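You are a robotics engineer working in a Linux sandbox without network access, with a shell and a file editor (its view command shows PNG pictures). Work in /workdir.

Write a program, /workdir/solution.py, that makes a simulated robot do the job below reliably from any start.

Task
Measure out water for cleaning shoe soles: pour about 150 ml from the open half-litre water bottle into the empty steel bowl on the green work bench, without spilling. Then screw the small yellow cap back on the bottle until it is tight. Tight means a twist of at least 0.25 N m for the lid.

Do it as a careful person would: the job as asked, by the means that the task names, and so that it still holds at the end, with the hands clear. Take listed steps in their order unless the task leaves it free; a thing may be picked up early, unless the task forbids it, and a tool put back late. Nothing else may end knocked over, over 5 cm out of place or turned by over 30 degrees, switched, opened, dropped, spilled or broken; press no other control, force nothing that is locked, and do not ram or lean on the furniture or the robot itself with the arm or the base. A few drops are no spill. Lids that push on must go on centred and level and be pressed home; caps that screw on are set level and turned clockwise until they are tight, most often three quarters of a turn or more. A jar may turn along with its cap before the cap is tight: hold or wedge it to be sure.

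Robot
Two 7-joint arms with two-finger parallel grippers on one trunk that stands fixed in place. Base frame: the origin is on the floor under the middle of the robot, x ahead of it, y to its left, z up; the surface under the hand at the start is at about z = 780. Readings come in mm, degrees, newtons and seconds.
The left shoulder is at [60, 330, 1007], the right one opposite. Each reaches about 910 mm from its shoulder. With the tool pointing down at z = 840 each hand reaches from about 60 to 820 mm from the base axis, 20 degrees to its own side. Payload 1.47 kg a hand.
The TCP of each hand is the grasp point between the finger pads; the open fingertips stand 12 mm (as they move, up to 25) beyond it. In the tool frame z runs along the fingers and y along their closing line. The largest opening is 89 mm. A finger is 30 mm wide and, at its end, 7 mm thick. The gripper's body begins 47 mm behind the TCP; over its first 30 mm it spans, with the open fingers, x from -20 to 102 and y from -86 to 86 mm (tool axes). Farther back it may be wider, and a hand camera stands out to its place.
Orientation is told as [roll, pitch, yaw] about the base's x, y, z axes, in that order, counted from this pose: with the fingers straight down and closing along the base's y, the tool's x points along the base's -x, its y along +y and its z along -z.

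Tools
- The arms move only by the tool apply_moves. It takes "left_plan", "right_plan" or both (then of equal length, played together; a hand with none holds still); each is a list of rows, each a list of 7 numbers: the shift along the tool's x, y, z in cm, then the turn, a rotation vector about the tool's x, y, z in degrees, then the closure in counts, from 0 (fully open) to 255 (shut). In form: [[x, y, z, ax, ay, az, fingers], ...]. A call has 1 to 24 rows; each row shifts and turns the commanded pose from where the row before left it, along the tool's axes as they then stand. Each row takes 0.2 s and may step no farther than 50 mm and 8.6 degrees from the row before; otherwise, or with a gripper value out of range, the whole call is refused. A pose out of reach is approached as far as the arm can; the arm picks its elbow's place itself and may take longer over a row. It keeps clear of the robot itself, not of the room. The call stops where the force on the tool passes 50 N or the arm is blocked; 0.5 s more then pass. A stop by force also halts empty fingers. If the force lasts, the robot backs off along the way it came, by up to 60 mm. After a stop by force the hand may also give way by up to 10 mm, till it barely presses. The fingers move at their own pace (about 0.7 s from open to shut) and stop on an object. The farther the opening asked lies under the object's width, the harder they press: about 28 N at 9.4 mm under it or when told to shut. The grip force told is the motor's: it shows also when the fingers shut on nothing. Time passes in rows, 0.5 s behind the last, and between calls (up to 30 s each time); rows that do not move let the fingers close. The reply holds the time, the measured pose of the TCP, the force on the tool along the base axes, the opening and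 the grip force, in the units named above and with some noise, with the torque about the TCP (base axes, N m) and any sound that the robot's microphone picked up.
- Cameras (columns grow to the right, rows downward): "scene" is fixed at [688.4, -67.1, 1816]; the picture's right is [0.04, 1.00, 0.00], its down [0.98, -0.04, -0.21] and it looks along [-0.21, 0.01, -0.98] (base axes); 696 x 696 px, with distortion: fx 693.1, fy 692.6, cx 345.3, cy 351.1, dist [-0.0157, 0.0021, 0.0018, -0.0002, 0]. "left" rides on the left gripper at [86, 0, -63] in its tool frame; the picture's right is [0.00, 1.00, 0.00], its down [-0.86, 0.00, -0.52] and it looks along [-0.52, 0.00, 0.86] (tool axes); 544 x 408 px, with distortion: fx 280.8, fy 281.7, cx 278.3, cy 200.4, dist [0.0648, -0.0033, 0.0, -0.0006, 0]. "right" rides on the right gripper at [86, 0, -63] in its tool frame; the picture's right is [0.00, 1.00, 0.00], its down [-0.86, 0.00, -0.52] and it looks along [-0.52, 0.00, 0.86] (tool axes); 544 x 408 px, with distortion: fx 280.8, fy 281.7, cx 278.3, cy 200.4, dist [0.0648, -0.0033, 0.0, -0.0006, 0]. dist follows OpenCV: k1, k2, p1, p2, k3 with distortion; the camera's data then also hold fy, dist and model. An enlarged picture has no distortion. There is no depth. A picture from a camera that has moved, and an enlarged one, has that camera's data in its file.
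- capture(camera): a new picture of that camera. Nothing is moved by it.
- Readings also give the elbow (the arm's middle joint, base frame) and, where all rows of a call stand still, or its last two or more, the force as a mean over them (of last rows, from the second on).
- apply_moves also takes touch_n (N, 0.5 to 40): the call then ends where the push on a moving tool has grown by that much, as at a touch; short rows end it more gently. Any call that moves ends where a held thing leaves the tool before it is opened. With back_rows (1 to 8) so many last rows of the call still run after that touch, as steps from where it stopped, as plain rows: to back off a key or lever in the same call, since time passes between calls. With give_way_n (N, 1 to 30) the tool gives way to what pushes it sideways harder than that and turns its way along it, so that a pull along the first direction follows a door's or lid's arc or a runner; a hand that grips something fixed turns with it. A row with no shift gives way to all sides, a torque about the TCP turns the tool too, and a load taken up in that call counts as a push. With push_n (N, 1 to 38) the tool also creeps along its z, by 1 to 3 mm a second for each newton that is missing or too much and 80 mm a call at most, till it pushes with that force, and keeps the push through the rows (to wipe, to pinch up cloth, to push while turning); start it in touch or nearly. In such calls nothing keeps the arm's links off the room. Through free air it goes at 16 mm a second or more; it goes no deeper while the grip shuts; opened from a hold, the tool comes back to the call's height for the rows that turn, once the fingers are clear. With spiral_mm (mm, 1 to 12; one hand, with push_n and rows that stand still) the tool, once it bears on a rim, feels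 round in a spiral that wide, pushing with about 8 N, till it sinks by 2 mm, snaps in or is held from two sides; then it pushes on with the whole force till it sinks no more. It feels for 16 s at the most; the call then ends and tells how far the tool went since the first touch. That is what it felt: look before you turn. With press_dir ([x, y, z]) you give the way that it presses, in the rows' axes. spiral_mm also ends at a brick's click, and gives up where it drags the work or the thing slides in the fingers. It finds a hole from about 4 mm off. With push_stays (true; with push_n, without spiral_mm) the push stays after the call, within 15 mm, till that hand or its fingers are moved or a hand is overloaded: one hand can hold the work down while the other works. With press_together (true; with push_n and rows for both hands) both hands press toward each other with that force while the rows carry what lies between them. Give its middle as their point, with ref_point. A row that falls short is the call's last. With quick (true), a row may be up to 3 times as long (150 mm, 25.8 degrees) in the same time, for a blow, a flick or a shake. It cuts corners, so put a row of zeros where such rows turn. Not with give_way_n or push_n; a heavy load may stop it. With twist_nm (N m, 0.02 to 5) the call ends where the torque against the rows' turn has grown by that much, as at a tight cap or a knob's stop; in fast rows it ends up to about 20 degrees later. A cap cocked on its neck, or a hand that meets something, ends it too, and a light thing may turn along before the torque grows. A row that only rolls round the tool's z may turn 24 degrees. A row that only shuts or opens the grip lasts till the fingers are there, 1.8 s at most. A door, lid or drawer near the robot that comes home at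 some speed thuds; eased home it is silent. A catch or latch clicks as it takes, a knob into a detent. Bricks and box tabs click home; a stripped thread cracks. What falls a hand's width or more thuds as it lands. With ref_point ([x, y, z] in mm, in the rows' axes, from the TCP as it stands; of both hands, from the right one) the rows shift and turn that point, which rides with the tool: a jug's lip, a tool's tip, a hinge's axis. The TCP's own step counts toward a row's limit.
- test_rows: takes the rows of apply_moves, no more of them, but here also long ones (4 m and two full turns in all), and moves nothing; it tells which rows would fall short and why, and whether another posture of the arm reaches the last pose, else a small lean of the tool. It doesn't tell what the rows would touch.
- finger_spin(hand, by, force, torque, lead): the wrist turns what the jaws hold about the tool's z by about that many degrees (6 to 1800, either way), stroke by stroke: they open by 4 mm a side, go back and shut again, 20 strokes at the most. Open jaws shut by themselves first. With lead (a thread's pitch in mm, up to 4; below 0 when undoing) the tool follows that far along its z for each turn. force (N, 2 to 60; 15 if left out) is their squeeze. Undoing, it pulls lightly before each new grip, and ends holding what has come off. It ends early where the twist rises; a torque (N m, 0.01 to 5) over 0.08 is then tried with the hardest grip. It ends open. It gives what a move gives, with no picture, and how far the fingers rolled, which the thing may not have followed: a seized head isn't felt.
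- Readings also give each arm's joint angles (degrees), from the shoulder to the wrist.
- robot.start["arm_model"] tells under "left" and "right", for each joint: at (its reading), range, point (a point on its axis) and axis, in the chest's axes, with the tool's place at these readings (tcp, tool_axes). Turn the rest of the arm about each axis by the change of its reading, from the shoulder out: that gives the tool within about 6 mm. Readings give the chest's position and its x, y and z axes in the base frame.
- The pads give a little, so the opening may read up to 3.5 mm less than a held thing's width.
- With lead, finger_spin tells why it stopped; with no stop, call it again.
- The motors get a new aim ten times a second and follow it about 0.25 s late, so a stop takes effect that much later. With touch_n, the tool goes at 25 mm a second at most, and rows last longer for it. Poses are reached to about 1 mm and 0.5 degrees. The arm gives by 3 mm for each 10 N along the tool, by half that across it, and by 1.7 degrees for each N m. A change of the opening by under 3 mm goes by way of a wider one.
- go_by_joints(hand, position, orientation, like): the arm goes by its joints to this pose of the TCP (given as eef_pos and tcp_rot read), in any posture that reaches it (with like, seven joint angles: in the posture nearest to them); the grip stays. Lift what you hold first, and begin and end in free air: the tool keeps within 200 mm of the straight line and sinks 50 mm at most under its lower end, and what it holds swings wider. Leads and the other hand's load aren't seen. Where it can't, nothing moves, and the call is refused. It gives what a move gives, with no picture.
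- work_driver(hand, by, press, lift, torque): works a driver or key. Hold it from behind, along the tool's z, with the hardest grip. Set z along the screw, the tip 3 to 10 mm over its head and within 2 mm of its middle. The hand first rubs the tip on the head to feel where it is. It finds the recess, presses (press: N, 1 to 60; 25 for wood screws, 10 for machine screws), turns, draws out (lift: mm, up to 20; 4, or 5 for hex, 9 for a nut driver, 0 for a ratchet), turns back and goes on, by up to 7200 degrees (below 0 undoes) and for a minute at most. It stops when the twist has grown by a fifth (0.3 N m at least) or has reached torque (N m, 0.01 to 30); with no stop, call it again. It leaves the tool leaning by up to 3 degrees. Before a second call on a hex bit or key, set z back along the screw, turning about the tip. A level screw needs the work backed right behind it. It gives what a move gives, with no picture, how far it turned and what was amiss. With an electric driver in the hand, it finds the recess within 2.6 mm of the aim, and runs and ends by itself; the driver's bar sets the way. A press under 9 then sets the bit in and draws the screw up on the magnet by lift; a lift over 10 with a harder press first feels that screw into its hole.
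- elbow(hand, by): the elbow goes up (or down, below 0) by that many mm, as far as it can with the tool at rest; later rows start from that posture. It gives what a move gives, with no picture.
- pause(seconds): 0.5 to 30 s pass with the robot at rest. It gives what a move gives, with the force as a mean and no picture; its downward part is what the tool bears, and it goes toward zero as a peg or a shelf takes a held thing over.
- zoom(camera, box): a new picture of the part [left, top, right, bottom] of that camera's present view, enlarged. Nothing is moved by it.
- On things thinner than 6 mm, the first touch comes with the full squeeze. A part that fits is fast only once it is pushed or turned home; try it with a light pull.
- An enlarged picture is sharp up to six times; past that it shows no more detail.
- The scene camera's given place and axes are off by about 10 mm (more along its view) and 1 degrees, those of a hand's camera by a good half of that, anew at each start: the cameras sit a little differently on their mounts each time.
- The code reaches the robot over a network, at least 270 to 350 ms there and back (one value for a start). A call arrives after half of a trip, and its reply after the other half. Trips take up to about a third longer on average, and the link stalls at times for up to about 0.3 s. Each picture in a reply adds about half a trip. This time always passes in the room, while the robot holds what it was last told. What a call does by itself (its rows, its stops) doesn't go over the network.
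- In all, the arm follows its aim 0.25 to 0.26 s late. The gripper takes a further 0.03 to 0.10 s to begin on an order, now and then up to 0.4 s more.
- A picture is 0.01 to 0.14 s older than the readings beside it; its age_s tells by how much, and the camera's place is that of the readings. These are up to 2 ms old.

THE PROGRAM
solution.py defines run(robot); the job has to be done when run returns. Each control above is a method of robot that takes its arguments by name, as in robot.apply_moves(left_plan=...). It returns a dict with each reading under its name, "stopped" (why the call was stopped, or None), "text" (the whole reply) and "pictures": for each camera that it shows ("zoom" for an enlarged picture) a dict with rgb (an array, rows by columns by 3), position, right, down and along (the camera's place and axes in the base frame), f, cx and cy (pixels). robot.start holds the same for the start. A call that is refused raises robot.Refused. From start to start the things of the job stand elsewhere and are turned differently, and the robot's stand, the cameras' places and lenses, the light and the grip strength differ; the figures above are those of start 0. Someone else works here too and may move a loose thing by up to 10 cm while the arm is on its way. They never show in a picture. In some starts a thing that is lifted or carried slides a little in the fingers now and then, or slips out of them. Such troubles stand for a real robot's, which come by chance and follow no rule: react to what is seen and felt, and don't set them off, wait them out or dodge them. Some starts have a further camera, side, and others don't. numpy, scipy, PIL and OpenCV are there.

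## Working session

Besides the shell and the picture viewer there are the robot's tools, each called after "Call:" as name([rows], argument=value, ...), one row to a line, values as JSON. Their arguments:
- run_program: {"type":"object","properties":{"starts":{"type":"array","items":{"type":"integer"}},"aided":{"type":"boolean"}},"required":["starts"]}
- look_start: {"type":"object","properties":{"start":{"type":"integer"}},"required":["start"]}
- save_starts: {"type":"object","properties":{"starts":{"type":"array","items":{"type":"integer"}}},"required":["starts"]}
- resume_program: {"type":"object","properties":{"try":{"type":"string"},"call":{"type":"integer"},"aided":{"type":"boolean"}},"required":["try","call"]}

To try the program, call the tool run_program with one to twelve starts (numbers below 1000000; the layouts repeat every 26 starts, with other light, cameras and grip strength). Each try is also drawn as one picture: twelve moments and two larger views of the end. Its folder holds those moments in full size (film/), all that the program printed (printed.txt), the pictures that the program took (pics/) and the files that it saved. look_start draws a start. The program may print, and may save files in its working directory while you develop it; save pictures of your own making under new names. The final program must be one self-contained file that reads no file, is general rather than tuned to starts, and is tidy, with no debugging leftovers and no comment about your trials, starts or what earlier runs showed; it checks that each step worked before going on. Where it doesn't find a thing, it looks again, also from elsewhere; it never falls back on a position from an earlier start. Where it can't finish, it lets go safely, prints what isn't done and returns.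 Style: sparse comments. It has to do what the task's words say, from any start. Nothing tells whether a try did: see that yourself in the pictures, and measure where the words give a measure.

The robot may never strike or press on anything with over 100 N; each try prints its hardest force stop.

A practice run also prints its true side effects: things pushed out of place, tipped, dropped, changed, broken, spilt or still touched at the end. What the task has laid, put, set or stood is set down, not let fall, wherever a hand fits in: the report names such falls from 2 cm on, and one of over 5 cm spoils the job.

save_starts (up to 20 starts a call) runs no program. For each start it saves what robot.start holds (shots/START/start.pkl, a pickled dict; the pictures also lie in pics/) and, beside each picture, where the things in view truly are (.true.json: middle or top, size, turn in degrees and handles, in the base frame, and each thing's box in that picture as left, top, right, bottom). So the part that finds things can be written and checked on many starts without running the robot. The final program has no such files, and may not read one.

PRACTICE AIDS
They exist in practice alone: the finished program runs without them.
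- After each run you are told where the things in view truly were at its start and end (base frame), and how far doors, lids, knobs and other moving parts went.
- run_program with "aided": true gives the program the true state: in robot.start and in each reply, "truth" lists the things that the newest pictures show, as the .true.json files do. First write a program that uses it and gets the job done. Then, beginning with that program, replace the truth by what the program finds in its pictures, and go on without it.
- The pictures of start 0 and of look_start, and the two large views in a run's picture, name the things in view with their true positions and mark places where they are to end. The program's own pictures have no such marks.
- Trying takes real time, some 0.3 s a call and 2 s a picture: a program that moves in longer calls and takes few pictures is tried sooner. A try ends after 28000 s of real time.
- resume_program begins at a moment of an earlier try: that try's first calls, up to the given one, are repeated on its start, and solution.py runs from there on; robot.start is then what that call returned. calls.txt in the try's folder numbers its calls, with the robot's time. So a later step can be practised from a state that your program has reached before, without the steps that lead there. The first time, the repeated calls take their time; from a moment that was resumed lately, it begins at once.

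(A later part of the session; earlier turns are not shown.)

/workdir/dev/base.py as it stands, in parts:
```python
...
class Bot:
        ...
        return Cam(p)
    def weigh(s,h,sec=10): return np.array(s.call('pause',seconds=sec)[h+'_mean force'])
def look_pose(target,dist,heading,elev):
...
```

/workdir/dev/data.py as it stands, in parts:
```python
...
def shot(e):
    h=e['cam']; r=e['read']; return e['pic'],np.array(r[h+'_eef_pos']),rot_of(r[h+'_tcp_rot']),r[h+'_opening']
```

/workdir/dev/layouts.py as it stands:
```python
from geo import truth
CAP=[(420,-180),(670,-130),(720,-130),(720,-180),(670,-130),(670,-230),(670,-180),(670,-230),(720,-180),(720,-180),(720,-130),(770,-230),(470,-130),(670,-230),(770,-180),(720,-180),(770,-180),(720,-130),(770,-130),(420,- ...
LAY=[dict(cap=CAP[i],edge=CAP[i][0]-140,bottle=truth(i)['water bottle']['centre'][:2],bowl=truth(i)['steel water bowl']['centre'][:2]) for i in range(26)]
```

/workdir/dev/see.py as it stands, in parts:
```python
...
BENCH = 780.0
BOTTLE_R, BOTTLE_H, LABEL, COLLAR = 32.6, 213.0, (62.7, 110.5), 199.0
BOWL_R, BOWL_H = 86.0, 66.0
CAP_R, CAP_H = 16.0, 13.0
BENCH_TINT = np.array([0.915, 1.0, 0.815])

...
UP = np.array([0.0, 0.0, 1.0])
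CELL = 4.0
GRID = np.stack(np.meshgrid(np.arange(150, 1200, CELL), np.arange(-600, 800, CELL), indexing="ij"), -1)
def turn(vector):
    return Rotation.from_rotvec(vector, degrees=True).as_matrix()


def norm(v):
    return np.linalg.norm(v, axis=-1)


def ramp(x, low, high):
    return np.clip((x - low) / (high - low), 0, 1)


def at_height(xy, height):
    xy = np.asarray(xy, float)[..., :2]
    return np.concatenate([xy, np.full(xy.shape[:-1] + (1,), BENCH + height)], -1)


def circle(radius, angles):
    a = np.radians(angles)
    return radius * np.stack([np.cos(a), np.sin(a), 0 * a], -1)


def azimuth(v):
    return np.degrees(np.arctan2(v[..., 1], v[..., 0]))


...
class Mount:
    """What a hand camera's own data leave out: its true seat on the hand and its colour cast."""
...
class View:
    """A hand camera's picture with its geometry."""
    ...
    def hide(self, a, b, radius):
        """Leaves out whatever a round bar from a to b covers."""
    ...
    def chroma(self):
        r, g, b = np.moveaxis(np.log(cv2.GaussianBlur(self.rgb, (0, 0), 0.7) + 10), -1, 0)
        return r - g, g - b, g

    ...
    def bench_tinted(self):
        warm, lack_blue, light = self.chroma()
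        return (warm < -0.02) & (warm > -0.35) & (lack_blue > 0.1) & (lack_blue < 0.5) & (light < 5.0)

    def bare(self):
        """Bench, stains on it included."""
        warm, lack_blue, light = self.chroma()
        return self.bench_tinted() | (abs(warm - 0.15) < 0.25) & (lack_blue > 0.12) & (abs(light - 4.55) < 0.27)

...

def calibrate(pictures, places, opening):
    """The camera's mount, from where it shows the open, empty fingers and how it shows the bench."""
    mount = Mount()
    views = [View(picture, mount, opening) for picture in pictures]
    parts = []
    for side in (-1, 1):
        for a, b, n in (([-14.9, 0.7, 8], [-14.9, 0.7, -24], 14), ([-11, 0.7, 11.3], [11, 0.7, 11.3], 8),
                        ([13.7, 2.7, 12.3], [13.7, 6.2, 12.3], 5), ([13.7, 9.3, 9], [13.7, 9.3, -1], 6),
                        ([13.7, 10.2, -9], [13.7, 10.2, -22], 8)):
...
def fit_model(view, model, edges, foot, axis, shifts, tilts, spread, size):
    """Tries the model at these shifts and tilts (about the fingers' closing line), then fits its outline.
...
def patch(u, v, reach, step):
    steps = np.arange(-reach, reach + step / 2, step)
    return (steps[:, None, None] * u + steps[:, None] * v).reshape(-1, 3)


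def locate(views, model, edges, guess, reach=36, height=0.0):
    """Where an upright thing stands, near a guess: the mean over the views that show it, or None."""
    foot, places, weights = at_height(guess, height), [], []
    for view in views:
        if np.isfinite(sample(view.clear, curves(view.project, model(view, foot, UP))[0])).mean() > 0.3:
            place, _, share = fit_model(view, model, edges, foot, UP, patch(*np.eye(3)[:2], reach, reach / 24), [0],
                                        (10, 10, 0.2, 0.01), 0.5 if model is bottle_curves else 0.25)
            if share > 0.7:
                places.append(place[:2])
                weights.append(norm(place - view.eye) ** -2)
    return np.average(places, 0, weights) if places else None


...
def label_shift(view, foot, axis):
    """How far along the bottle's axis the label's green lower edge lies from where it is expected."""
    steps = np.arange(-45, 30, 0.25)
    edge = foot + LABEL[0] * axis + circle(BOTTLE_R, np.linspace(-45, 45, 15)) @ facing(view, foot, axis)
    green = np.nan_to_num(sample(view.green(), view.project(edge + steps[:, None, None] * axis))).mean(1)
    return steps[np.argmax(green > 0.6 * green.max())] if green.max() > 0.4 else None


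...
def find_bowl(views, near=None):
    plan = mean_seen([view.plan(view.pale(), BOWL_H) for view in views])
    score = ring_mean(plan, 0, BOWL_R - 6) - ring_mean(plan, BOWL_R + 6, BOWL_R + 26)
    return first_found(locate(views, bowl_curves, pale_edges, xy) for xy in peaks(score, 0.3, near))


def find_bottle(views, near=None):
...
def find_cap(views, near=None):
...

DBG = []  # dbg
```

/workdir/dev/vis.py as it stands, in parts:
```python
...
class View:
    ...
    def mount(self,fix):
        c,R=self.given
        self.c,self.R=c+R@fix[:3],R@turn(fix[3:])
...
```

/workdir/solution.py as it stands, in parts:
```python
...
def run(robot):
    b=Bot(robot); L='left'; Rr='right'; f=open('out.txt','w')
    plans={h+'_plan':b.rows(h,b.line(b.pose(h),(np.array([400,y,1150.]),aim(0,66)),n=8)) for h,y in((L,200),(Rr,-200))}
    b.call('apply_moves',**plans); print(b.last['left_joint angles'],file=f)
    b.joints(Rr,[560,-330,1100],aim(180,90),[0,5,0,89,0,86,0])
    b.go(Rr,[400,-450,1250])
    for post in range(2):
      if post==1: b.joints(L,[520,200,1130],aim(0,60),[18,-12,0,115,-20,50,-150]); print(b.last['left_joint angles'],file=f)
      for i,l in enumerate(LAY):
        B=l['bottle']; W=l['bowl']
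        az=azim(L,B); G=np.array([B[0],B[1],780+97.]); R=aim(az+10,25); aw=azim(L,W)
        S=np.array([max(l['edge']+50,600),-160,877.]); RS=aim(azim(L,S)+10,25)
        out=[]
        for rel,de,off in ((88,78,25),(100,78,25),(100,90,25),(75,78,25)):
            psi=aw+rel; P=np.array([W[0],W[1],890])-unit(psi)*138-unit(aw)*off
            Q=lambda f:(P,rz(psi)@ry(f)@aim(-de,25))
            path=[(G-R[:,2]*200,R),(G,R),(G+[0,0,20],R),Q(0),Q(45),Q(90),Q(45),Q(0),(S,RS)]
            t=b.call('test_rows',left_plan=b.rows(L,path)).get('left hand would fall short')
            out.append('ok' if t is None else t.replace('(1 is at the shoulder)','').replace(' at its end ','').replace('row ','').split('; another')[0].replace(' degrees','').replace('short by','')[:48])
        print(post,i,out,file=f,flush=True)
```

View /workdir/view/s.jpg

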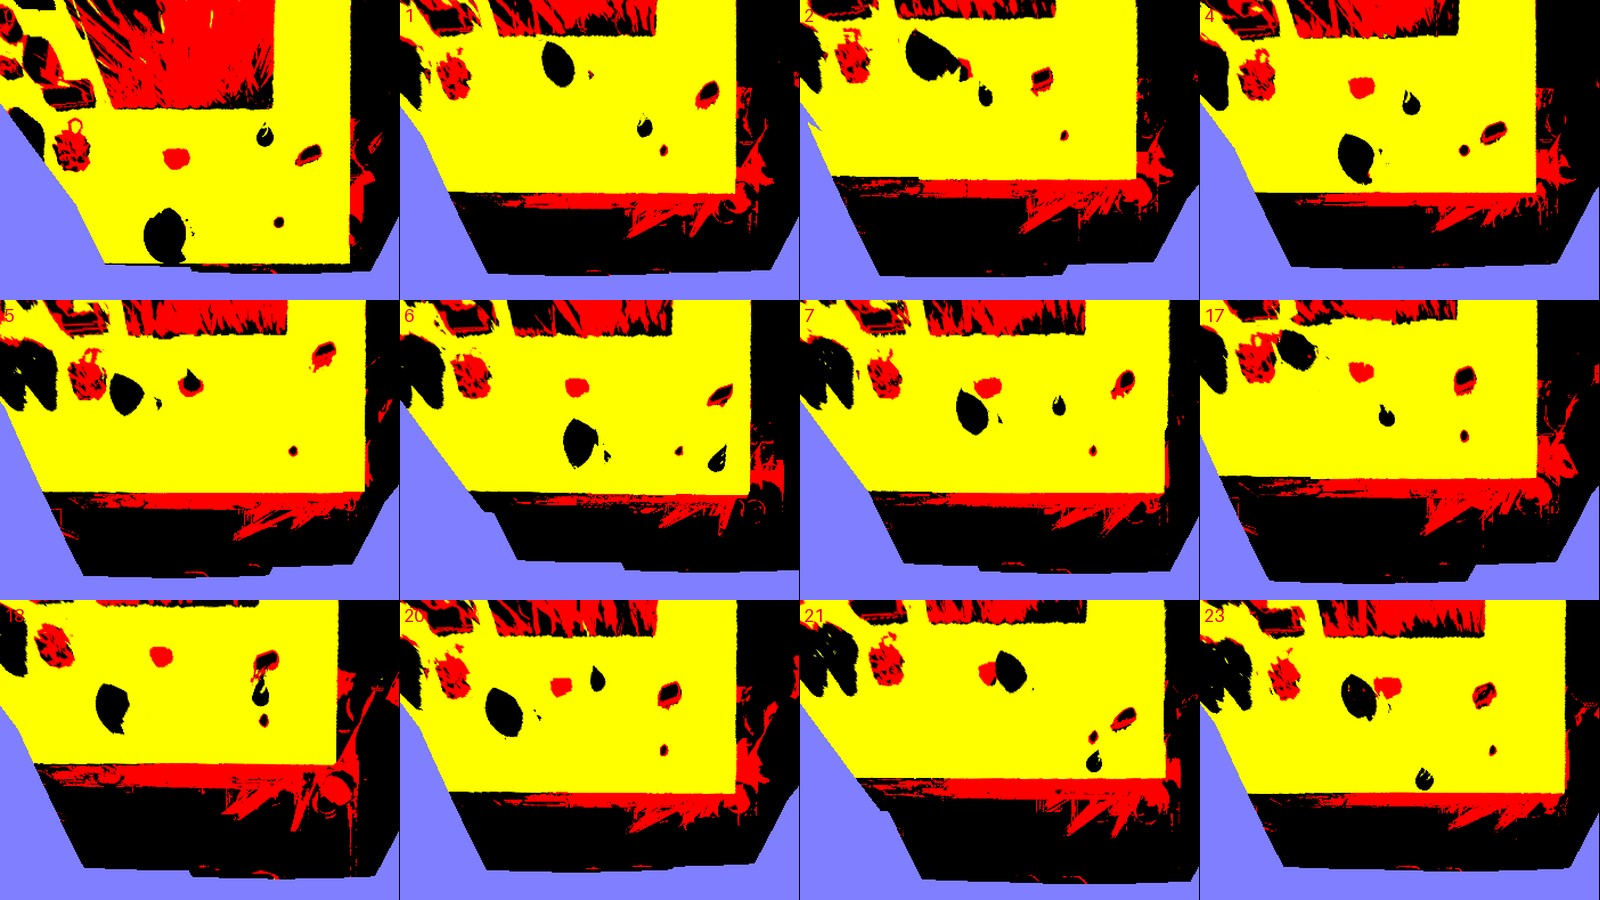

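```bash
cd /workdir; python3 - <<'E'
s=open('dev/see.py').read()
s=s.replace("reach=36, height=0.0):","reach=36, enough=0.7):").replace("at_height(guess, height), [], []","at_height(guess, 0), [], []").replace("if share > 0.7:","if share > enough:")
s=s.replace('''    def bare(self):
        """Bench, stains on it included."""
        warm, lack_blue, light = self.chroma()
        return self.bench_tinted() | (abs''','''    def stain_tinted(self):
        warm, lack_blue, light = self.chroma()
        return (abs''')
s=s.replace("CAP_R, CAP_H = 16.0, 13.0","CAP_R, CAP_H = 16.0, 13.0\nCLUTTER_H = 40.0")
s=s.replace("\n\nDBG = []  # dbg\n",'''

def grown(plan, radius):
    size = 2 * round(radius / CELL) + 1
    return cv2.dilate(plan.astype(np.uint8), cv2.getStructuringElement(cv2.MORPH_ELLIPSE, (size, size)))


def look_up(plan, xy):
    cell = np.clip(np.rint((np.asarray(xy)[..., :2] - GRID[0, 0]) / CELL).astype(int), 0, np.array(plan.shape) - 1)
    return plan[cell[..., 0], cell[..., 1]]


class Bench:
    """Where the bench top is, and where on it other things stand."""

    def __init__(self):
        self.green = np.zeros(GRID.shape[:2], bool)
        self.clutter = np.ones(GRID.shape[:2], bool)
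        self.margin = np.zeros(GRID.shape[:2])

    def update(self, views, known):
        green = np.fmax.reduce([view.plan(view.bench_tinted(), 0) for view in views])
        stain = np.fmin.reduce([view.plan(view.stain_tinted(), 0) for view in views])
        self.green |= cv2.medianBlur((green > 0.5).astype(np.uint8), 5) > 0
        _, labels, stats, _ = cv2.connectedComponentsWithStats(self.green.astype(np.uint8))
        if len(stats) > 1:
            cells = cv2.findNonZero((labels == 1 + stats[1:, cv2.CC_STAT_AREA].argmax()).astype(np.uint8))
            top = cv2.fillConvexPoly(np.zeros(labels.shape, np.uint8), cv2.convexHull(cells), 1)
            self.margin = CELL * cv2.distanceTransform(top, cv2.DIST_L2, 5)
        self.clutter = np.where(np.isfinite(green), (green < 0.5) & (stain < 0.5), self.clutter)
        for place, radius in known:
            self.clutter &= norm(GRID - place) > radius
        self.clutter = cv2.medianBlur((self.clutter & (self.margin > 16)).astype(np.uint8), 3) > 0


DBG = []  # dbg
''')
open('dev/see.py','w').write(s)
E
cat > dev/act.py <<'E'


FINGERS_DOWN = np.diag([-1.0, 1.0, -1.0])
SHOULDER = {"left": np.array([60.0, 330.0]), "right": np.array([60.0, -330.0])}
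OPEN, AJAR, ROUND_CAP, SHUT = 0, 95, 125, 255

GRASP_H, GRASP_PITCH = 97.0, 25.0
POUR_H = 110.0
WANTED_ML, N_PER_ML = 150.0, 0.00981
FLOW_TILT, ML_PER_DEGREE = 78.3, 20.5
CAPPING_REACH = 645.0
FINGER_REACH = 24.5
TIGHT_NM = 0.36


class Trouble(Exception):
    """A step can't be finished."""


class Slipped(Trouble):
    """A held thing has left the fingers."""


def yawed(angle):
    return turn([0, 0, angle])


def aim(heading, pitch, roll=0.0):
    """Tool axes with the fingers pitched below this heading; the camera is underneath, or on top at roll 180."""
    return yawed(heading) @ turn([0, pitch - 90, 0]) @ FINGERS_DOWN @ yawed(roll)


def angle_of(axes):
    return np.degrees(Rotation.from_matrix(axes).magnitude())


def between(a, b, t):
    return a[0] + t * (b[0] - a[0]), a[1] @ Rotation.from_rotvec(t * Rotation.from_matrix(a[1].T @ b[1]).as_rotvec()).as_matrix()


class Hand:
    """One arm. A pose is (place, axes), of the TCP or, while a thing is held, of that thing."""

    def __init__(self, robot, name):
        self.robot, self.name, self.shoulder = robot, name, SHOULDER[name]
        self.mount, self.closure = Mount(), OPEN
        self.hold(None)
        self.read(robot.start)
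        self.ordered = self.measured

    def read(self, reply):
        axes = Rotation.from_euler("xyz", reply[self.name + "_tcp_rot"], degrees=True).as_matrix() @ FINGERS_DOWN
        self.measured = np.array(reply[self.name + "_eef_pos"], float), axes
        self.opening, self.elbow = reply[self.name + "_opening"], np.array(reply[self.name + "_elbow"], float)
        self.reply = reply  # dbg

    def hold(self, width, pose=None):
        """Notes that a thing of this width is held at this pose, or with None that nothing is."""
        self.width, self.load = width, (np.zeros(3), np.eye(3))
        if width:
            place, axes = self.measured
            self.load = (pose[0] - place) @ axes, axes.T @ pose[1]

    def pose(self):
        place, axes = self.measured
        return place + axes @ self.load[0], axes @ self.load[1]

    def tool_for(self, pose):
        axes = pose[1] @ self.load[1].T
        return pose[0] - axes @ self.load[0], axes

    def plan(self, tools):
        rows, (place, axes) = [], self.ordered
        for to_place, to_axes in tools:
            row = [*(to_place - place) @ axes / 10, *Rotation.from_matrix(axes.T @ to_axes).as_rotvec(degrees=True)]
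            rows.append([*map(float, row), self.closure])
            place, axes = to_place, to_axes
        return {self.name + "_plan": rows}

    def reaches(self, *poses):
        reply = self.robot.test_rows(**self.plan([self.tool_for(pose) for pose in poses]))
        return not any("fall short" in key for key in reply)

    def settle(self, reply, tool):
        """Takes in the reply to a move toward this tool pose; tells whether the hand got there."""
        self.read(reply)
        there = norm(tool[0] - self.measured[0]) < 6 and angle_of(tool[1].T @ self.measured[1]) < 3
        exact = there and not reply["stopped"] and not any("out of reach" in key for key in reply)
        self.ordered = between(tool, self.measured, 0.3 if exact else 1)
        if not exact: note("off", self.name, self.measured[0] - tool[0], extra(reply))  # dbg
        if self.width and abs(self.opening - self.width) > 6:
            self.hold(None)
            raise Slipped(f"the {self.name} hand lost its hold")
        return there and not reply["stopped"]

    def try_go(self, place, axes=None, mm=40.0, degrees=7.5, **options):
        """Moves in a straight line, easing in and out, at no more than these steps a row."""
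        start = self.ordered[0] + self.ordered[1] @ self.load[0], self.ordered[1] @ self.load[1]
        end = np.array(place, float), start[1] if axes is None else axes
        rows = max(1.5 * norm(end[0] - start[0]) / mm, 1.5 * angle_of(start[1].T @ end[1]) / degrees, 1)
        calls = int(np.ceil(rows / 24))
        t = np.linspace(0, 1, int(np.ceil(rows / calls)) + 1)[1:]
        for call in range(calls):
            tools = [self.tool_for(between(start, end, (call + s) / calls)) for s in t * t * (3 - 2 * t)]
            if not self.settle(self.robot.apply_moves(**self.plan(tools), **options), tools[-1]):
                return False
        return True

    def go(self, place, axes=None, **pace):
        if not self.try_go(place, axes, **pace) and not self.try_go(place, axes, **pace):
            raise Trouble(f"the {self.name} arm can't get where it should")

    def lower(self, mm, force):
        """Goes down slowly by up to that much; tells whether it ended at a touch."""
        place, axes = self.ordered
        tools = [(place - depth * UP, axes) for depth in np.linspace(0, mm, min(int(mm / 0.7), 24) + 1)[1:]]
        reply = self.robot.apply_moves(**self.plan(tools), touch_n=force)
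        self.settle(reply, tools[-1])
        return bool(reply["stopped"])

    def by_joints(self, place, axes, like):
        angles = Rotation.from_matrix(axes @ FINGERS_DOWN).as_euler("xyz", degrees=True)
        reply = self.robot.go_by_joints(hand=self.name, position=list(place), orientation=angles.tolist(), like=like)
        if not self.settle(reply, (np.array(place, float), axes)):
            raise Trouble(f"the {self.name} arm can't get where it should")

    def grip(self, closure):
        self.hold(None)
        self.closure = closure
        self.settle(self.robot.apply_moves(**self.plan([self.ordered])), self.ordered)

    def weigh(self, seconds):
        reply = self.robot.pause(seconds=seconds)
        self.settle(reply, self.ordered)
        return -reply[self.name + "_mean force"][2]

    def look(self, box=None):
        if box is None:
            picture = self.robot.capture(camera=self.name)["pictures"][self.name]
        else:
            picture = self.robot.zoom(camera=self.name, box=box)["pictures"]["zoom"]
        return keep(self, picture)  # dbg
        return View(picture, self.mount, self.opening)

    def see_load(self, view, model, edges, foot_below, reach, size):
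        """Measures anew how the held thing sits in the fingers; tells whether the view showed it."""
        view.clear[:] = 1
        self.measured = view.tcp, view.tool
        place, axes = self.pose()
        foot, axis, share = fit_model(view, model, edges, place - foot_below * axes[:, 2], axes[:, 2],
                                      patch(view.tool[:, 0], view.tool[:, 2], reach, reach / 14),
                                      np.arange(-24, 25, 2), (5, 5, 5, 5), size)
        if share > 0.55:
            self.hold(self.width, (foot + foot_below * axis, turn(np.degrees(np.cross(axes[:, 2], axis))) @ axes))
        return share > 0.55


class Job:
    def __init__(self, robot):
        self.robot = robot
        self.left, self.right = Hand(robot, "left"), Hand(robot, "right")
        self.bench = Bench()
        self.bottle = self.bowl = self.cap = None
        self.watching = False
        self.full_weight, self.poured = None, 0.0
        self.to_do = ["pouring 150 ml into the bowl", "screwing the cap on"]

    # Looking

    def survey(self):
        views = []
        for hand in (self.left, self.right):
            pictures, places = [self.robot.start["pictures"][hand.name]], [hand.measured[0]]
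            if hand.opening < 85:
                hand.grip(OPEN)
                pictures, places = [], []
            for pitch in (66, 80, 52):
                hand.go([400, 0.6 * hand.shoulder[1], 1150], aim(0, pitch))
                pictures.append(hand.look().picture)
                places.append(hand.measured[0])
                hand.mount, share = calibrate(pictures, places, hand.opening)
                if share > 0.6:
                    break
            note("mount", hand.mount.shift, hand.mount.offset, share)  # dbg
            views += [View(picture, hand.mount, hand.opening) for picture in pictures]
        self.bottle, self.bowl, self.cap = find_bottle(views), find_bowl(views), find_cap(views)
        note("survey", err(self.bottle, "water bottle"), err(self.bowl, "steel water bowl"), err(self.cap, "lid"))  # dbg
        if self.bottle is None:
            self.bottle = self.search(find_bottle, "bottle")
        if self.bowl is None:
            self.bowl = self.search(find_bowl, "bowl")
        if self.cap is None:
            self.cap = self.search(find_cap, "cap")
        self.map_bench(views + [self.watch(self.bowl)])

    def map_bench(self, views):
        self.bench.update(views, [(self.bottle, BOTTLE_R + 14), (self.bowl, BOWL_R + 14), (self.cap, CAP_R + 12)])

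    def watch(self, target, station=(570, -240, 1300)):
        """The right camera's view of a place from high up, without what the left arm and its load cover."""
        hand = self.right
        if not self.watching:
            hand.by_joints([540, -280, 1300], aim(45, 25, 180), [-13, -23, 0, 112, 60, 63, -74])
            self.watching = True
        way = target - np.array(station[:2])
        heading = np.clip(azimuth(way), -20, 95)
        pitch = np.clip(np.degrees(np.arctan2(600, way @ circle(1, heading)[:2])) - 26, 15, 75)
        pose = np.array(station, float), aim(heading, pitch, 180)
        if norm(pose[0] - hand.measured[0]) > 5 or angle_of(pose[1].T @ hand.measured[1]) > 5:
            hand.try_go(*pose)
        view = hand.look()
        place, axes = self.left.measured
        wrist = place - 250 * axes[:, 2]
        for a, b, radius in ((place, place - 40 * axes[:, 2], 60), (place - 60 * axes[:, 2], wrist, 90),
                             (wrist, self.left.elbow, 110)):
            view.hide(a, b, radius)
        if self.left.width:
            place, axes = self.left.pose()
            view.hide(place - GRASP_H * axes[:, 2], place + (BOTTLE_H - GRASP_H - 25) * axes[:, 2], BOTTLE_R + 10)
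        return view

    def search(self, find, name, near=None):
        """Looks for a thing where it was last seen, then from elsewhere and all over the bench."""
        looks = [] if near is None else [(near, (570, -240, 1300)), (near, (470, -380, 1260))]
        looks += [(np.array(target), (520, -260, 1300)) for target in ((700, 150), (750, -250), (400, 100), (450, -250))]
        for target, station in looks:
            place = find([self.watch(target, station)])
            if place is not None:
                return place
        raise Trouble(f"the {name} is nowhere to be seen")

    # Room on the bench

    def heights(self, radius):
        """Plan of the tallest thing within a radius of each cell, the bottle left out."""
        return np.maximum.reduce([CLUTTER_H * grown(self.bench.clutter, radius),
                                  BOWL_H * (norm(GRID - self.bowl) < BOWL_R + radius),
                                  CAP_H * (norm(GRID - self.cap) < CAP_R + radius) * (self.right.width is None)])

    def lift_needed(self, places, headings):
        """How far the held bottle must be off the bench at these places for it and the camera to pass."""
        camera = np.asarray(places)[..., :2] - circle(93, headings)[..., :2]
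        return np.maximum(look_up(self.heights(BOTTLE_R + 12), places), look_up(self.heights(38), camera) - 24)

    @staticmethod
    def heading_at(hand, place):
        return azimuth(place - hand.shoulder) + 10 * np.sign(hand.shoulder[1])

    def free_spot(self, hand, cost):
        """The cheapest place to stand the bottle that is free and well on the bench."""
        free = (self.lift_needed(GRID, self.heading_at(hand, GRID)) <= 0) & (self.bench.margin > 45)
        for shoulder in (hand.shoulder, self.left.shoulder):
            free &= abs(norm(GRID - shoulder) - 660) < 190
        cost = cost + 0.2 * norm(GRID - self.bottle) + 100 * ramp(self.bench.margin, 90, 45)
        cost += 60 * (self.heights(BOTTLE_R + 45) > 0) + 1e4 * ~free
        cell = np.unravel_index(cost.argmin(), cost.shape)
        if cost[cell] >= 1e4:
            raise Trouble("there is no free place for the bottle")
        return GRID[cell].copy()

    # The bottle

    def grasp_heading(self, hand):
        """A heading from which the hand can take the bottle by its side, or None."""
        middle, blocked = at_height(self.bottle, GRASP_H), self.heights(38)
        back = np.arange(0, 121, 15.0)

        def cost(heading):
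            camera = self.bottle - (93 + 0.9 * back[:, None]) * circle(1, heading)[:2]
            return 10 * max(0, (look_up(blocked, camera) - 24 - 0.42 * back).max()) + abs(heading - headings[0])

        headings = self.heading_at(hand, self.bottle) + np.array([0, -10, 10, -20, 20, -35, 35, -50, 50])
        for heading in sorted(headings, key=cost):
            axes = aim(heading, GRASP_PITCH)
            if hand.reaches((middle - 200 * axes[:, 2], axes), (middle + 4 * axes[:, 2], axes)):
                return heading

    def close_in(self, hand, heading, distances):
        """Goes in on the standing bottle, looking at each distance, and grips it; False if it isn't there."""
        axes = aim(heading, GRASP_PITCH)
        for back in distances:
            hand.go(at_height(self.bottle, GRASP_H) - back * axes[:, 2], axes, mm=min(40, 10 + back / 4))
            view = hand.look()
            view.clear[:] = 1
            seen = locate([view], bottle_curves, any_edges, self.bottle, 12 + back / 8, 0.55)
            note("close_in", back, err(seen, "water bottle"))  # dbg
            if seen is None:
                return False
            shift, self.bottle = norm(seen - self.bottle), seen
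        if shift > 1.5:
            hand.go(at_height(self.bottle, GRASP_H) - 2 * axes[:, 2], axes, mm=5)
        hand.grip(SHUT)
        if abs(hand.opening - 61) > 5:
            hand.grip(OPEN)
            return False
        hand.hold(hand.opening, (at_height(self.bottle, GRASP_H), yawed(heading)))
        self.see_bottle(hand)
        return True

    def back_out(self, hand, mm=200):
        hand.grip(OPEN)
        place, axes = hand.measured
        if place[2] < BENCH + 175:
            hand.go(place - min(mm, (BENCH + 182 - place[2]) / 0.42) * axes[:, 2], mm=25)

    def take_bottle(self, hand):
        for _ in range(5):
            heading = self.grasp_heading(hand)
            if heading is None and hand is self.left:
                self.fetch_bottle()
                continue
            if heading is None:
                raise Trouble("the bottle is out of reach")
            if self.close_in(hand, heading, (200, 110, 55, 2)):
                return
            self.back_out(hand)
            self.draw_back(hand)
            self.bottle = self.search(find_bottle, "bottle", self.bottle)
            if hand is self.right:
                self.face_bottle()
        raise Trouble("the bottle can't be gripped")

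    def draw_back(self, hand):
        place = hand.measured[0]
        hand.go([*place[:2], max(place[2], 1080)])
        if hand is self.left:
            hand.go([400, 250, 1150], aim(0, 66))

    def face_bottle(self):
        self.right.by_joints([600, -330, 1120], aim(-15, 30), [0, -10, 0, 125, -85, 10, -90])
        self.watching = False

    def fetch_bottle(self):
        """The right hand brings the bottle within the left one's reach."""
        self.face_bottle()
        try:
            self.take_bottle(self.right)
            self.stand_bottle(self.right, self.free_spot(self.right, 200 * ramp(norm(GRID - self.left.shoulder), 780, 850)))
        except Slipped as slip:
            print(slip)
        self.back_out(self.right)
        self.draw_back(self.right)
        self.bottle = self.search(find_bottle, "bottle", self.bottle)

    def see_bottle(self, hand):
        """Measures how the bottle sits in the hand; gives how far, in mm, its mouth is from its right place."""
        view = hand.look()
        seen = hand.see_load(view, bottle_curves, any_edges, GRASP_H, 18, 0.5)
        place, axes = hand.pose()
        shift = label_shift(view, place - GRASP_H * axes[:, 2], axes[:, 2])
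        if seen and shift is not None:
            hand.hold(hand.width, (place + shift * axes[:, 2], axes))
        mouth = hand.load[0] + (BOTTLE_H - GRASP_H) * (hand.load[1][:, 2] - aim(0, GRASP_PITCH)[2])
        note("see_bottle", seen, shift, hand.load[0], mouth, err3(hand.pose()[0] + 9.5 * axes[:, 2], "water bottle"))  # dbg
        return max(norm(mouth), norm(hand.load[0])) if seen and shift is not None else np.inf

    def carry(self, hand, place, heading):
        """Lifts the bottle just clear of what is on the way and takes it, upright, to a place."""
        start, axes = hand.pose()
        headings = np.linspace(azimuth(axes[:, 0]), heading, 40)
        height = GRASP_H + 13 + self.lift_needed(np.linspace(start[:2], place, 40), headings).max()
        note("carry", start, place, height - GRASP_H)  # dbg
        if start[2] < BENCH + height - 3:
            hand.go(at_height(start, height), yawed(headings[0]), mm=8)
            self.see_bottle(hand)
        legs = int(norm(place - start[:2]) / 220) + 1
        for t in np.linspace(0, 1, legs + 1)[1:]:
            self.bottle = start[:2] + t * (place - start[:2])
            hand.go(at_height(self.bottle, height), yawed(headings[0] + t * (heading - headings[0])), mm=22, degrees=4)
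            off = self.see_bottle(hand)
        return off

    def set_down(self, hand):
        place, axes = hand.pose()
        hand.go(at_height(place, GRASP_H + 4), yawed(azimuth(axes[:, 0])), mm=8, degrees=3)
        hand.lower(10, 2.5) or hand.lower(16, 2.5)
        self.bottle = hand.pose()[0][:2]
        note("set_down", hand.pose()[0][2] - BENCH - GRASP_H, err(self.bottle, "water bottle"))  # dbg

    def stand_bottle(self, hand, place):
        self.carry(hand, place, self.heading_at(hand, place))
        self.set_down(hand)

    def grip_anew(self):
        """Lets the set-down bottle stand by itself and takes it again, square in the fingers."""
        heading = azimuth(self.left.pose()[1][:, 0])
        self.left.grip(OPEN)
        if not self.close_in(self.left, heading, (4,)):
            self.retake_bottle()

    def retake_bottle(self):
        self.back_out(self.left)
        self.draw_back(self.left)
        self.bottle = self.search(find_bottle, "bottle", self.bottle)
        self.take_bottle(self.left)

    # Pouring

    def pouring_stance(self):
        """Where to hold the bottle beside the bowl: place, height, the way to tip it and the hand's heading."""
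        way = azimuth(self.bowl - self.left.shoulder)
        stances = []
        for tip in way + np.array([120, 110, 100, 90, 80, 65, 50]):
            for across in (78, 65, 50):
                for short in (25, 5, 45):
                    along = np.sqrt(140 ** 2 - short ** 2)
                    place = self.bowl - along * circle(1, tip)[:2] - short * circle(1, tip - 90)[:2]
                    stances.append((place, tip, tip - across, abs(tip - min(way + 100, 95)) + 78 - across + abs(short - 25)))
        places, tips, headings, costs = (np.array(column) for column in zip(*stances))
        lifts = np.maximum(self.lift_needed(places, headings), self.lift_needed(places - circle(50, tips)[:, :2], headings))
        costs += 3 * lifts + 100 * ramp(look_up(self.bench.margin, places), 50, 20)
        for i in np.argsort(costs):
            middle = at_height(places[i], POUR_H + lifts[i])
            if self.left.reaches(*[(middle, self.tipped(tips[i], headings[i], tilt)) for tilt in (0, 30, 60, 90)]):
                note("stance", middle, tips[i], headings[i], costs[i], costs.min())  # dbg
                return middle, tips[i], headings[i]
        raise Trouble("the bowl is out of reach")

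    @staticmethod
    def tipped(tip, heading, tilt):
        return turn(tilt * circle(1, tip + 90)) @ yawed(heading)

    def bowl_stays(self):
        view = self.watch(self.bowl)
        seen = locate([view], bowl_curves, pale_edges, self.bowl, 24, 0.6)
        note("bowl", err(seen, "steel water bowl"))  # dbg
        if seen is not None and norm(seen - self.bowl) < 24:
            return True
        seen = find_bowl([view], self.bowl)
        if seen is not None:
            self.bowl = seen
        return False

    def pour_from(self, middle, tip, heading):
        """Tips the bottle step by step, weighing what has left it; False if the bowl or the bottle has shifted."""
        hand = self.left
        tilt = max(FLOW_TILT + self.poured / ML_PER_DEGREE - 8, 0)
        hand.go(middle, self.tipped(tip, heading, tilt), degrees=5)
        done, surplus = False, 0.0
        for _ in range(8):
            if self.see_bottle(hand) > 20 or not self.bowl_stays():
                break
            missing = WANTED_ML - self.poured
            share = 1.0 if missing < 25 else 0.65
            tilt = FLOW_TILT + (self.poured + share * missing - surplus) / ML_PER_DEGREE
            hand.go(middle, self.tipped(tip, heading, min(tilt, 95)), degrees=0.9)
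            hand.weigh(4)
            weighed = (self.full_weight - hand.weigh(10)) / N_PER_ML
            by_tilt = ML_PER_DEGREE * (np.degrees(np.arccos(hand.pose()[1][2, 2])) - FLOW_TILT)
            surplus += 0.7 * (weighed - by_tilt - surplus)
            self.poured = max(self.poured, by_tilt + surplus)
            note("pour", tilt, by_tilt, weighed, self.poured)  # dbg
            done = self.poured > WANTED_ML - 7
            if done:
                break
        hand.go(middle, self.tipped(tip, heading, 68), degrees=2.5)
        hand.go(middle, yawed(heading), degrees=6)
        return done

    def pour(self):
        hand = self.left
        for _ in range(6):
            try:
                middle, tip, heading = self.pouring_stance()
                off = self.carry(hand, middle[:2], heading)
                hand.go(middle, mm=8)
                if not self.bowl_stays():
                    self.carry(hand, self.free_spot(hand, 300 * ramp(norm(GRID - self.bowl), 280, 150)), heading)
                    self.bowl = self.search(find_bowl, "bowl", self.bowl)
                    continue
                if off > 10:
                    self.stand_bottle(hand, self.free_spot(hand, 0))
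                    self.grip_anew()
                    continue
                if self.full_weight is None:
                    self.full_weight = hand.weigh(20)
                    note("full", self.full_weight)  # dbg
                    if self.full_weight < 2.5:
                        raise Trouble("the bottle holds too little water")
                if self.poured > WANTED_ML - 7 or self.pour_from(middle, tip, heading):
                    self.poured = (self.full_weight - hand.weigh(15)) / N_PER_ML
                    if self.poured > WANTED_ML - 18:
                        print(f"Poured {self.poured:.0f} ml by weight.")
                        return
            except Slipped as slip:
                print(slip)
                self.retake_bottle()
        raise Trouble("the water can't be measured out")

    # The cap

    def point_down(self):
        self.right.by_joints([520, -330, 1130], aim(0, 90, 180), [0, -2, 0, 92, 0, 90, 0])
        self.watching = False

    def cap_grasp(self, foot, heading, lean):
        """The tool pose that takes a level cap with the fingertips just above its lower edge."""
        axes = aim(heading, 90 - lean, 180)
        pad = np.array([-min(lean / 3, 7), 0, FINGER_REACH])
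        place = foot - axes @ pad
        place[2] = foot[2] + 2.5 + FINGER_REACH * np.cos(np.radians(lean)) + 15 * np.sin(np.radians(lean))
        return place, axes

    def take_cap(self):
        hand, blocked = self.right, self.heights(22)
        self.point_down()
        for _ in range(3):
            way = azimuth(self.cap - hand.shoulder)
            ways = [(way + yaw, lean, abs(yaw) / 5 + lean) for yaw in (0, -40, 40, -80, 80) for lean in range(0, 37, 6)]
            for heading, lean, _ in sorted(ways, key=lambda w: w[2] + 100 * (
                    look_up(blocked, self.cap + circle(34, w[0] + np.array([-90, 90]))[:, :2]).max() > CAP_H)):
                place, axes = self.cap_grasp(at_height(self.cap, 0), heading, lean)
                if hand.reaches((place - 110 * axes[:, 2], axes), (place + circle(8, way), axes)):
                    break
            else:
                raise Trouble("the cap is out of reach")
            hand.closure, first = AJAR, self.cap
            for back in (110, 35, 0):
                place, axes = self.cap_grasp(at_height(self.cap, 0), heading, lean)
                hand.go(place - back * axes[:, 2], axes, mm=min(40, 8 + back / 3))
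                seen = find_cap([hand.look()], self.cap)
                note("cap", back, lean, err(seen, "lid"))  # dbg
                if seen is None:
                    break
                shift, self.cap = norm(seen - self.cap), seen
                if norm(seen - first) > 25:
                    break
            else:
                if shift > 1.2:
                    hand.go(*self.cap_grasp(at_height(self.cap, 0), heading, lean), mm=5)
                hand.grip(SHUT)
                if abs(hand.opening - 31) < 3:
                    hand.hold(hand.opening, (at_height(self.cap, 0), yawed(heading)))
                    hand.go(at_height(self.cap, 15), mm=8)
                    return True
                hand.grip(AJAR)
            hand.go(hand.measured[0] - (110 - back) * axes[:, 2])
            if seen is None or norm(self.cap - self.bottle) < 170:
                break
        self.raise_right()
        return False

    def raise_right(self):
        """Takes the right hand up, and back toward its shoulder as far as it must, till it is above the bottle."""
        hand = self.right
        place = hand.pose()[0]
        way = place[:2] - hand.shoulder
        back = hand.shoulder + way * min(1, (CAPPING_REACH - 40) / norm(way))
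        hand.go(at_height(back, max(place[2] - BENCH, BOTTLE_H + (30 if hand.width else 60))), mm=30)

    def see_cap(self):
        """Measures how the cap sits in the fingers, and gives the enlarged view."""
        view = self.right.look([188, 150, 368, 330])
        seen = self.right.see_load(view, cap_curves, yellow_edges, 0, 9, 0.15)
        note("see_cap", seen, self.right.load[0], self.right.load[1][:, 2], err3(self.right.pose()[0] + 6.5 * UP, "lid"))  # dbg
        return view

    def seat_cap(self):
        """Sets the held cap level on the neck; tells whether it went down over the lip."""
        hand, neck = self.right, self.bottle
        heading = azimuth(neck - hand.shoulder)
        for _ in range(3):
            for height, aside in ((24, 10), (6, 0)):
                hand.go(at_height(neck - circle(aside, heading)[:2], BOTTLE_H + height), yawed(heading), mm=25)
                seen = locate([self.see_cap()], collar_curves, yellow_edges, neck, 6, 0.5)
                note("neck", err(seen, "water bottle"), self.bottle - neck)  # dbg
                neck = neck if seen is None else seen
            hand.go(at_height(neck, BOTTLE_H + 3), yawed(heading), mm=4, degrees=2)
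            touched = hand.lower(15, 3.0)
            depth = BENCH + BOTTLE_H - hand.pose()[0][2]
            note("seat", touched, depth, truth("lid"))  # dbg
            self.see_cap()  # dbg
            if touched and depth > 3.5:
                return True
            hand.go(hand.pose()[0] + 20 * UP, mm=8)
        return False

    def tighten(self):
        hand = self.right
        foot, axes = hand.pose()
        hand.grip(ROUND_CAP)
        hand.go(*self.cap_grasp(foot, azimuth(axes[:, 0]), 0), mm=5, degrees=4)
        hand.look([188, 150, 368, 330])  # dbg
        reply = self.robot.finger_spin(hand="right", by=720, force=15, torque=TIGHT_NM, lead=3)
        hand.settle(reply, hand.ordered)
        note("spin", extra(reply), truth("lid"), truth("water bottle"))  # dbg
        hand.look([188, 150, 368, 330])  # dbg
        return True

    def cap_bottle(self):
        far_off = 400 * ramp(norm(GRID - self.right.shoulder), CAPPING_REACH, CAPPING_REACH + 1)
        far_off += 40 * ramp(norm(GRID - self.right.shoulder), CAPPING_REACH - 60, CAPPING_REACH)
        far_off += 400 * ramp(norm(GRID - self.right.shoulder), 420, 380)
        for attempt in range(5):
            try:
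                self.cap = self.search(find_cap, "cap", self.cap)
                if attempt == 0 or norm(self.cap - self.bottle) < 190:
                    self.stand_bottle(self.left, self.free_spot(self.left, far_off + 2000 * ramp(norm(GRID - self.cap), 215, 195)))
                    if look_up(far_off, self.bottle) < 400:
                        self.grip_anew()
                if not self.take_cap():
                    continue
                self.see_cap()  # dbg
                self.raise_right()
                if look_up(far_off, self.bottle) >= 400:
                    self.stand_bottle(self.left, self.free_spot(self.left, 25 * far_off))
                    self.grip_anew()
                if self.seat_cap() and self.tighten():
                    return
                raise Trouble("the cap won't go on")
            except Slipped as slip:
                print(slip)
                self.raise_right()
                if not self.left.width:
                    self.retake_bottle()
        raise Trouble("the cap won't go on")

    def let_go(self):
        self.raise_right()
        self.back_out(self.left)

    def run(self):
        self.survey()
        self.take_bottle(self.left)
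        if not SKIP_POUR:  # dbg
          self.pour()
        self.to_do.pop(0)
        self.cap_bottle()
        self.to_do.pop(0)


def run(robot):
    job = Job(robot)
    try:
        job.run()
    except (Trouble, robot.Refused) as trouble:
        print(f"Not done: {' and '.join(job.to_do)}, because {trouble}.")
    job.let_go()
E
cat > dev/dbg.py <<'E'


# ---- debugging harness (not in the final build)
import pickle, traceback
np.set_printoptions(precision=1, suppress=True, linewidth=200)
TRUTH, SHOTS, CLOCK = {}, [], [0]
def note(*a):
    a = [round(float(x), 2) if isinstance(x, (float, np.floating)) else x for x in a]
    with open("dbg.txt", "a") as f: print(f"{CLOCK[0]:.0f}", *a, DBG if DBG else "", file=f)
    DBG.clear()
def truth(name):
    t = TRUTH.get(name); return t and (t["centre"], t.get("foot_top_z"), t["yaw"], t["tilt"])
def err(xy, name):
    if xy is None or name not in TRUTH: return xy
    return xy[:2] - TRUTH[name]["centre"][:2]
def err3(p, name): return p - TRUTH[name]["centre"] if name in TRUTH else p
def extra(r): return {k: v for k, v in r.items() if not any(k.endswith(x) for x in ('eef_pos','tcp_rot','wrist_force','wrist_torque','opening','finger_force','angles','elbow','position','axes','truth','text','pictures','time_s','tilt')) and v is not None and 'allow' not in k}
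def keep(hand, picture):
    import inspect
    tag = inspect.stack()[2].function
    e = dict(tag=tag, cam=hand.name, pic=picture, truth=dict(TRUTH), mount=vars(hand.mount).copy(), opening=hand.opening, load=hand.load, width=hand.width, t=CLOCK[0], q=hand.reply[hand.name + "_joint angles"])
    with open("shots.pkl", "ab") as f: pickle.dump(e, f)
    return View(picture, hand.mount, hand.opening)
class Spy:
    def __init__(s, r): s.r = r; s.start = r.start; s.Refused = r.Refused; s.see(r.start)
    def see(s, r):
        for t in r.get("truth", []): TRUTH[t["name"]] = t
        CLOCK[0] = r.get("time_s", CLOCK[0]); return r
    def __getattr__(s, n): return lambda **k: s.see(getattr(s.r, n)(**k))
_run = run
def run(robot):
    try: _run(Spy(robot))
    except Exception:
        note(traceback.format_exc()); print(traceback.format_exc()[-400:])
E
cat > dev/build.sh <<'E'
#!/bin/bash
# build.sh final | build.sh dbg [python lines...]
cd /workdir
if [ "$1" = final ]; then
  cat dev/see.py dev/act.py | grep -v '# dbg$' | sed 's/^          self.pour()/        self.pour()/' | python3 -c "import sys,re; print(re.sub(r'\n{4,}','\n\n\n',sys.stdin.read()).rstrip())" > solution.py
else
  shift; cat dev/see.py dev/act.py dev/dbg.py > solution.py; echo "SKIP_POUR = False" >> solution.py
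  for l in "$@"; do echo "$l" >> solution.py; done
fi
python3 -m pyflakes solution.py 2>/dev/null || python3 -m py_compile solution.py
E
chmod +x dev/build.sh; dev/build.sh dbg "SKIP_POUR = True"
```

```text
(no output)
```

Call:
run_program(starts=[8,18,0], aided=true)

```text
start 8: the program ran to its end; ended at 121 s after 79 calls; force stops 0; side effects: bottle/cap is still touched; picture: runs/010_start8/film.png
truly, at the start (base frame, mm): water bottle middle [701.0, -60.0, 886.0], turned -79.0 degrees; steel water bowl middle [707.0, 271.0, 813.0], turned 56.0 degrees
truly, at the end (base frame, mm): water bottle middle [638.0, -269.0, 886.0], turned -88.0 degrees; steel water bowl middle [707.0, 271.0, 813.0], turned 56.0 degrees; lid middle [640.0, -270.0, 1033.0], turned -96.0 degrees; sole brush middle [800.0, -280.0, 797.0], turned -70.0 degrees; right bench drawer middle [756.0, -87.0, 662.0], slid to 0.0 (shut 0.0, open 330.0)
truly, parts that move: right bench drawer slides from 0 (shut) to 330 (open) mm: 0 at the start, 0 to 0 on the way, 0 at the end; right small cupboard door turns from 0 (shut) to 112 (open) degrees: 0 at the start, 0 to 0 on the way, 0 at the end
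Not done: screwing the cap on, because the cap won't go on.

start 18: the program ran to its end; ended at 196 s after 101 calls; force stops 0; side effects: none; picture: runs/010_start18/film.png
truly, at the start (base frame, mm): water bottle middle [852.0, -118.0, 886.0], turned 97.0 degrees; steel water bowl middle [747.0, 332.0, 813.0], turned 88.0 degrees
truly, at the end (base frame, mm): water bottle middle [667.0, -257.0, 886.0], turned 97.0 degrees; steel water bowl middle [747.0, 332.0, 813.0], turned 88.0 degrees; sole brush middle [950.0, -134.0, 797.0], turned -70.0 degrees
truly, parts that move: right bench drawer slides from 0 (shut) to 330 (open) mm: 0 at the start, 0 to 0 on the way, 0 at the end; right small cupboard door turns from 0 (shut) to 112 (open) degrees: 0 at the start, 0 to 0 on the way, 0 at the end

start 0: the program ran to its end; ended at 113 s after 71 calls; force stops 0; side effects: bottle/cap is still touched; picture: runs/010_start0/film.png
truly, at the start (base frame, mm): water bottle middle [715.0, -131.0, 886.0], turned 179.0 degrees; steel water bowl middle [362.0, 180.0, 813.0], turned 24.0 degrees; lid middle [420.0, -180.0, 786.0], turned -90.0 degrees
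truly, at the end (base frame, mm): water bottle middle [631.0, -148.0, 886.0], turned 173.0 degrees; steel water bowl middle [362.0, 180.0, 813.0], turned 24.0 degrees; lid middle [633.0, -149.0, 1033.0], turned -95.0 degrees; right small cupboard door middle [824.0, -19.0, 1002.0], turned to 0.0 degrees (shut 0.0, open 112.0); sole brush middle [646.0, -280.0, 797.0], turned -70.0 degrees
truly, parts that move: right small cupboard door turns from 0 (shut) to 112 (open) degrees: 0 at the start, 0 to 0 on the way, 0 at the end; left small cupboard door turns from 0 (shut) to 112 (open) degrees: 0 at the start, 0 to 0 on the way, 0 at the end
Not done: screwing the cap on, because the cap won't go on.
```

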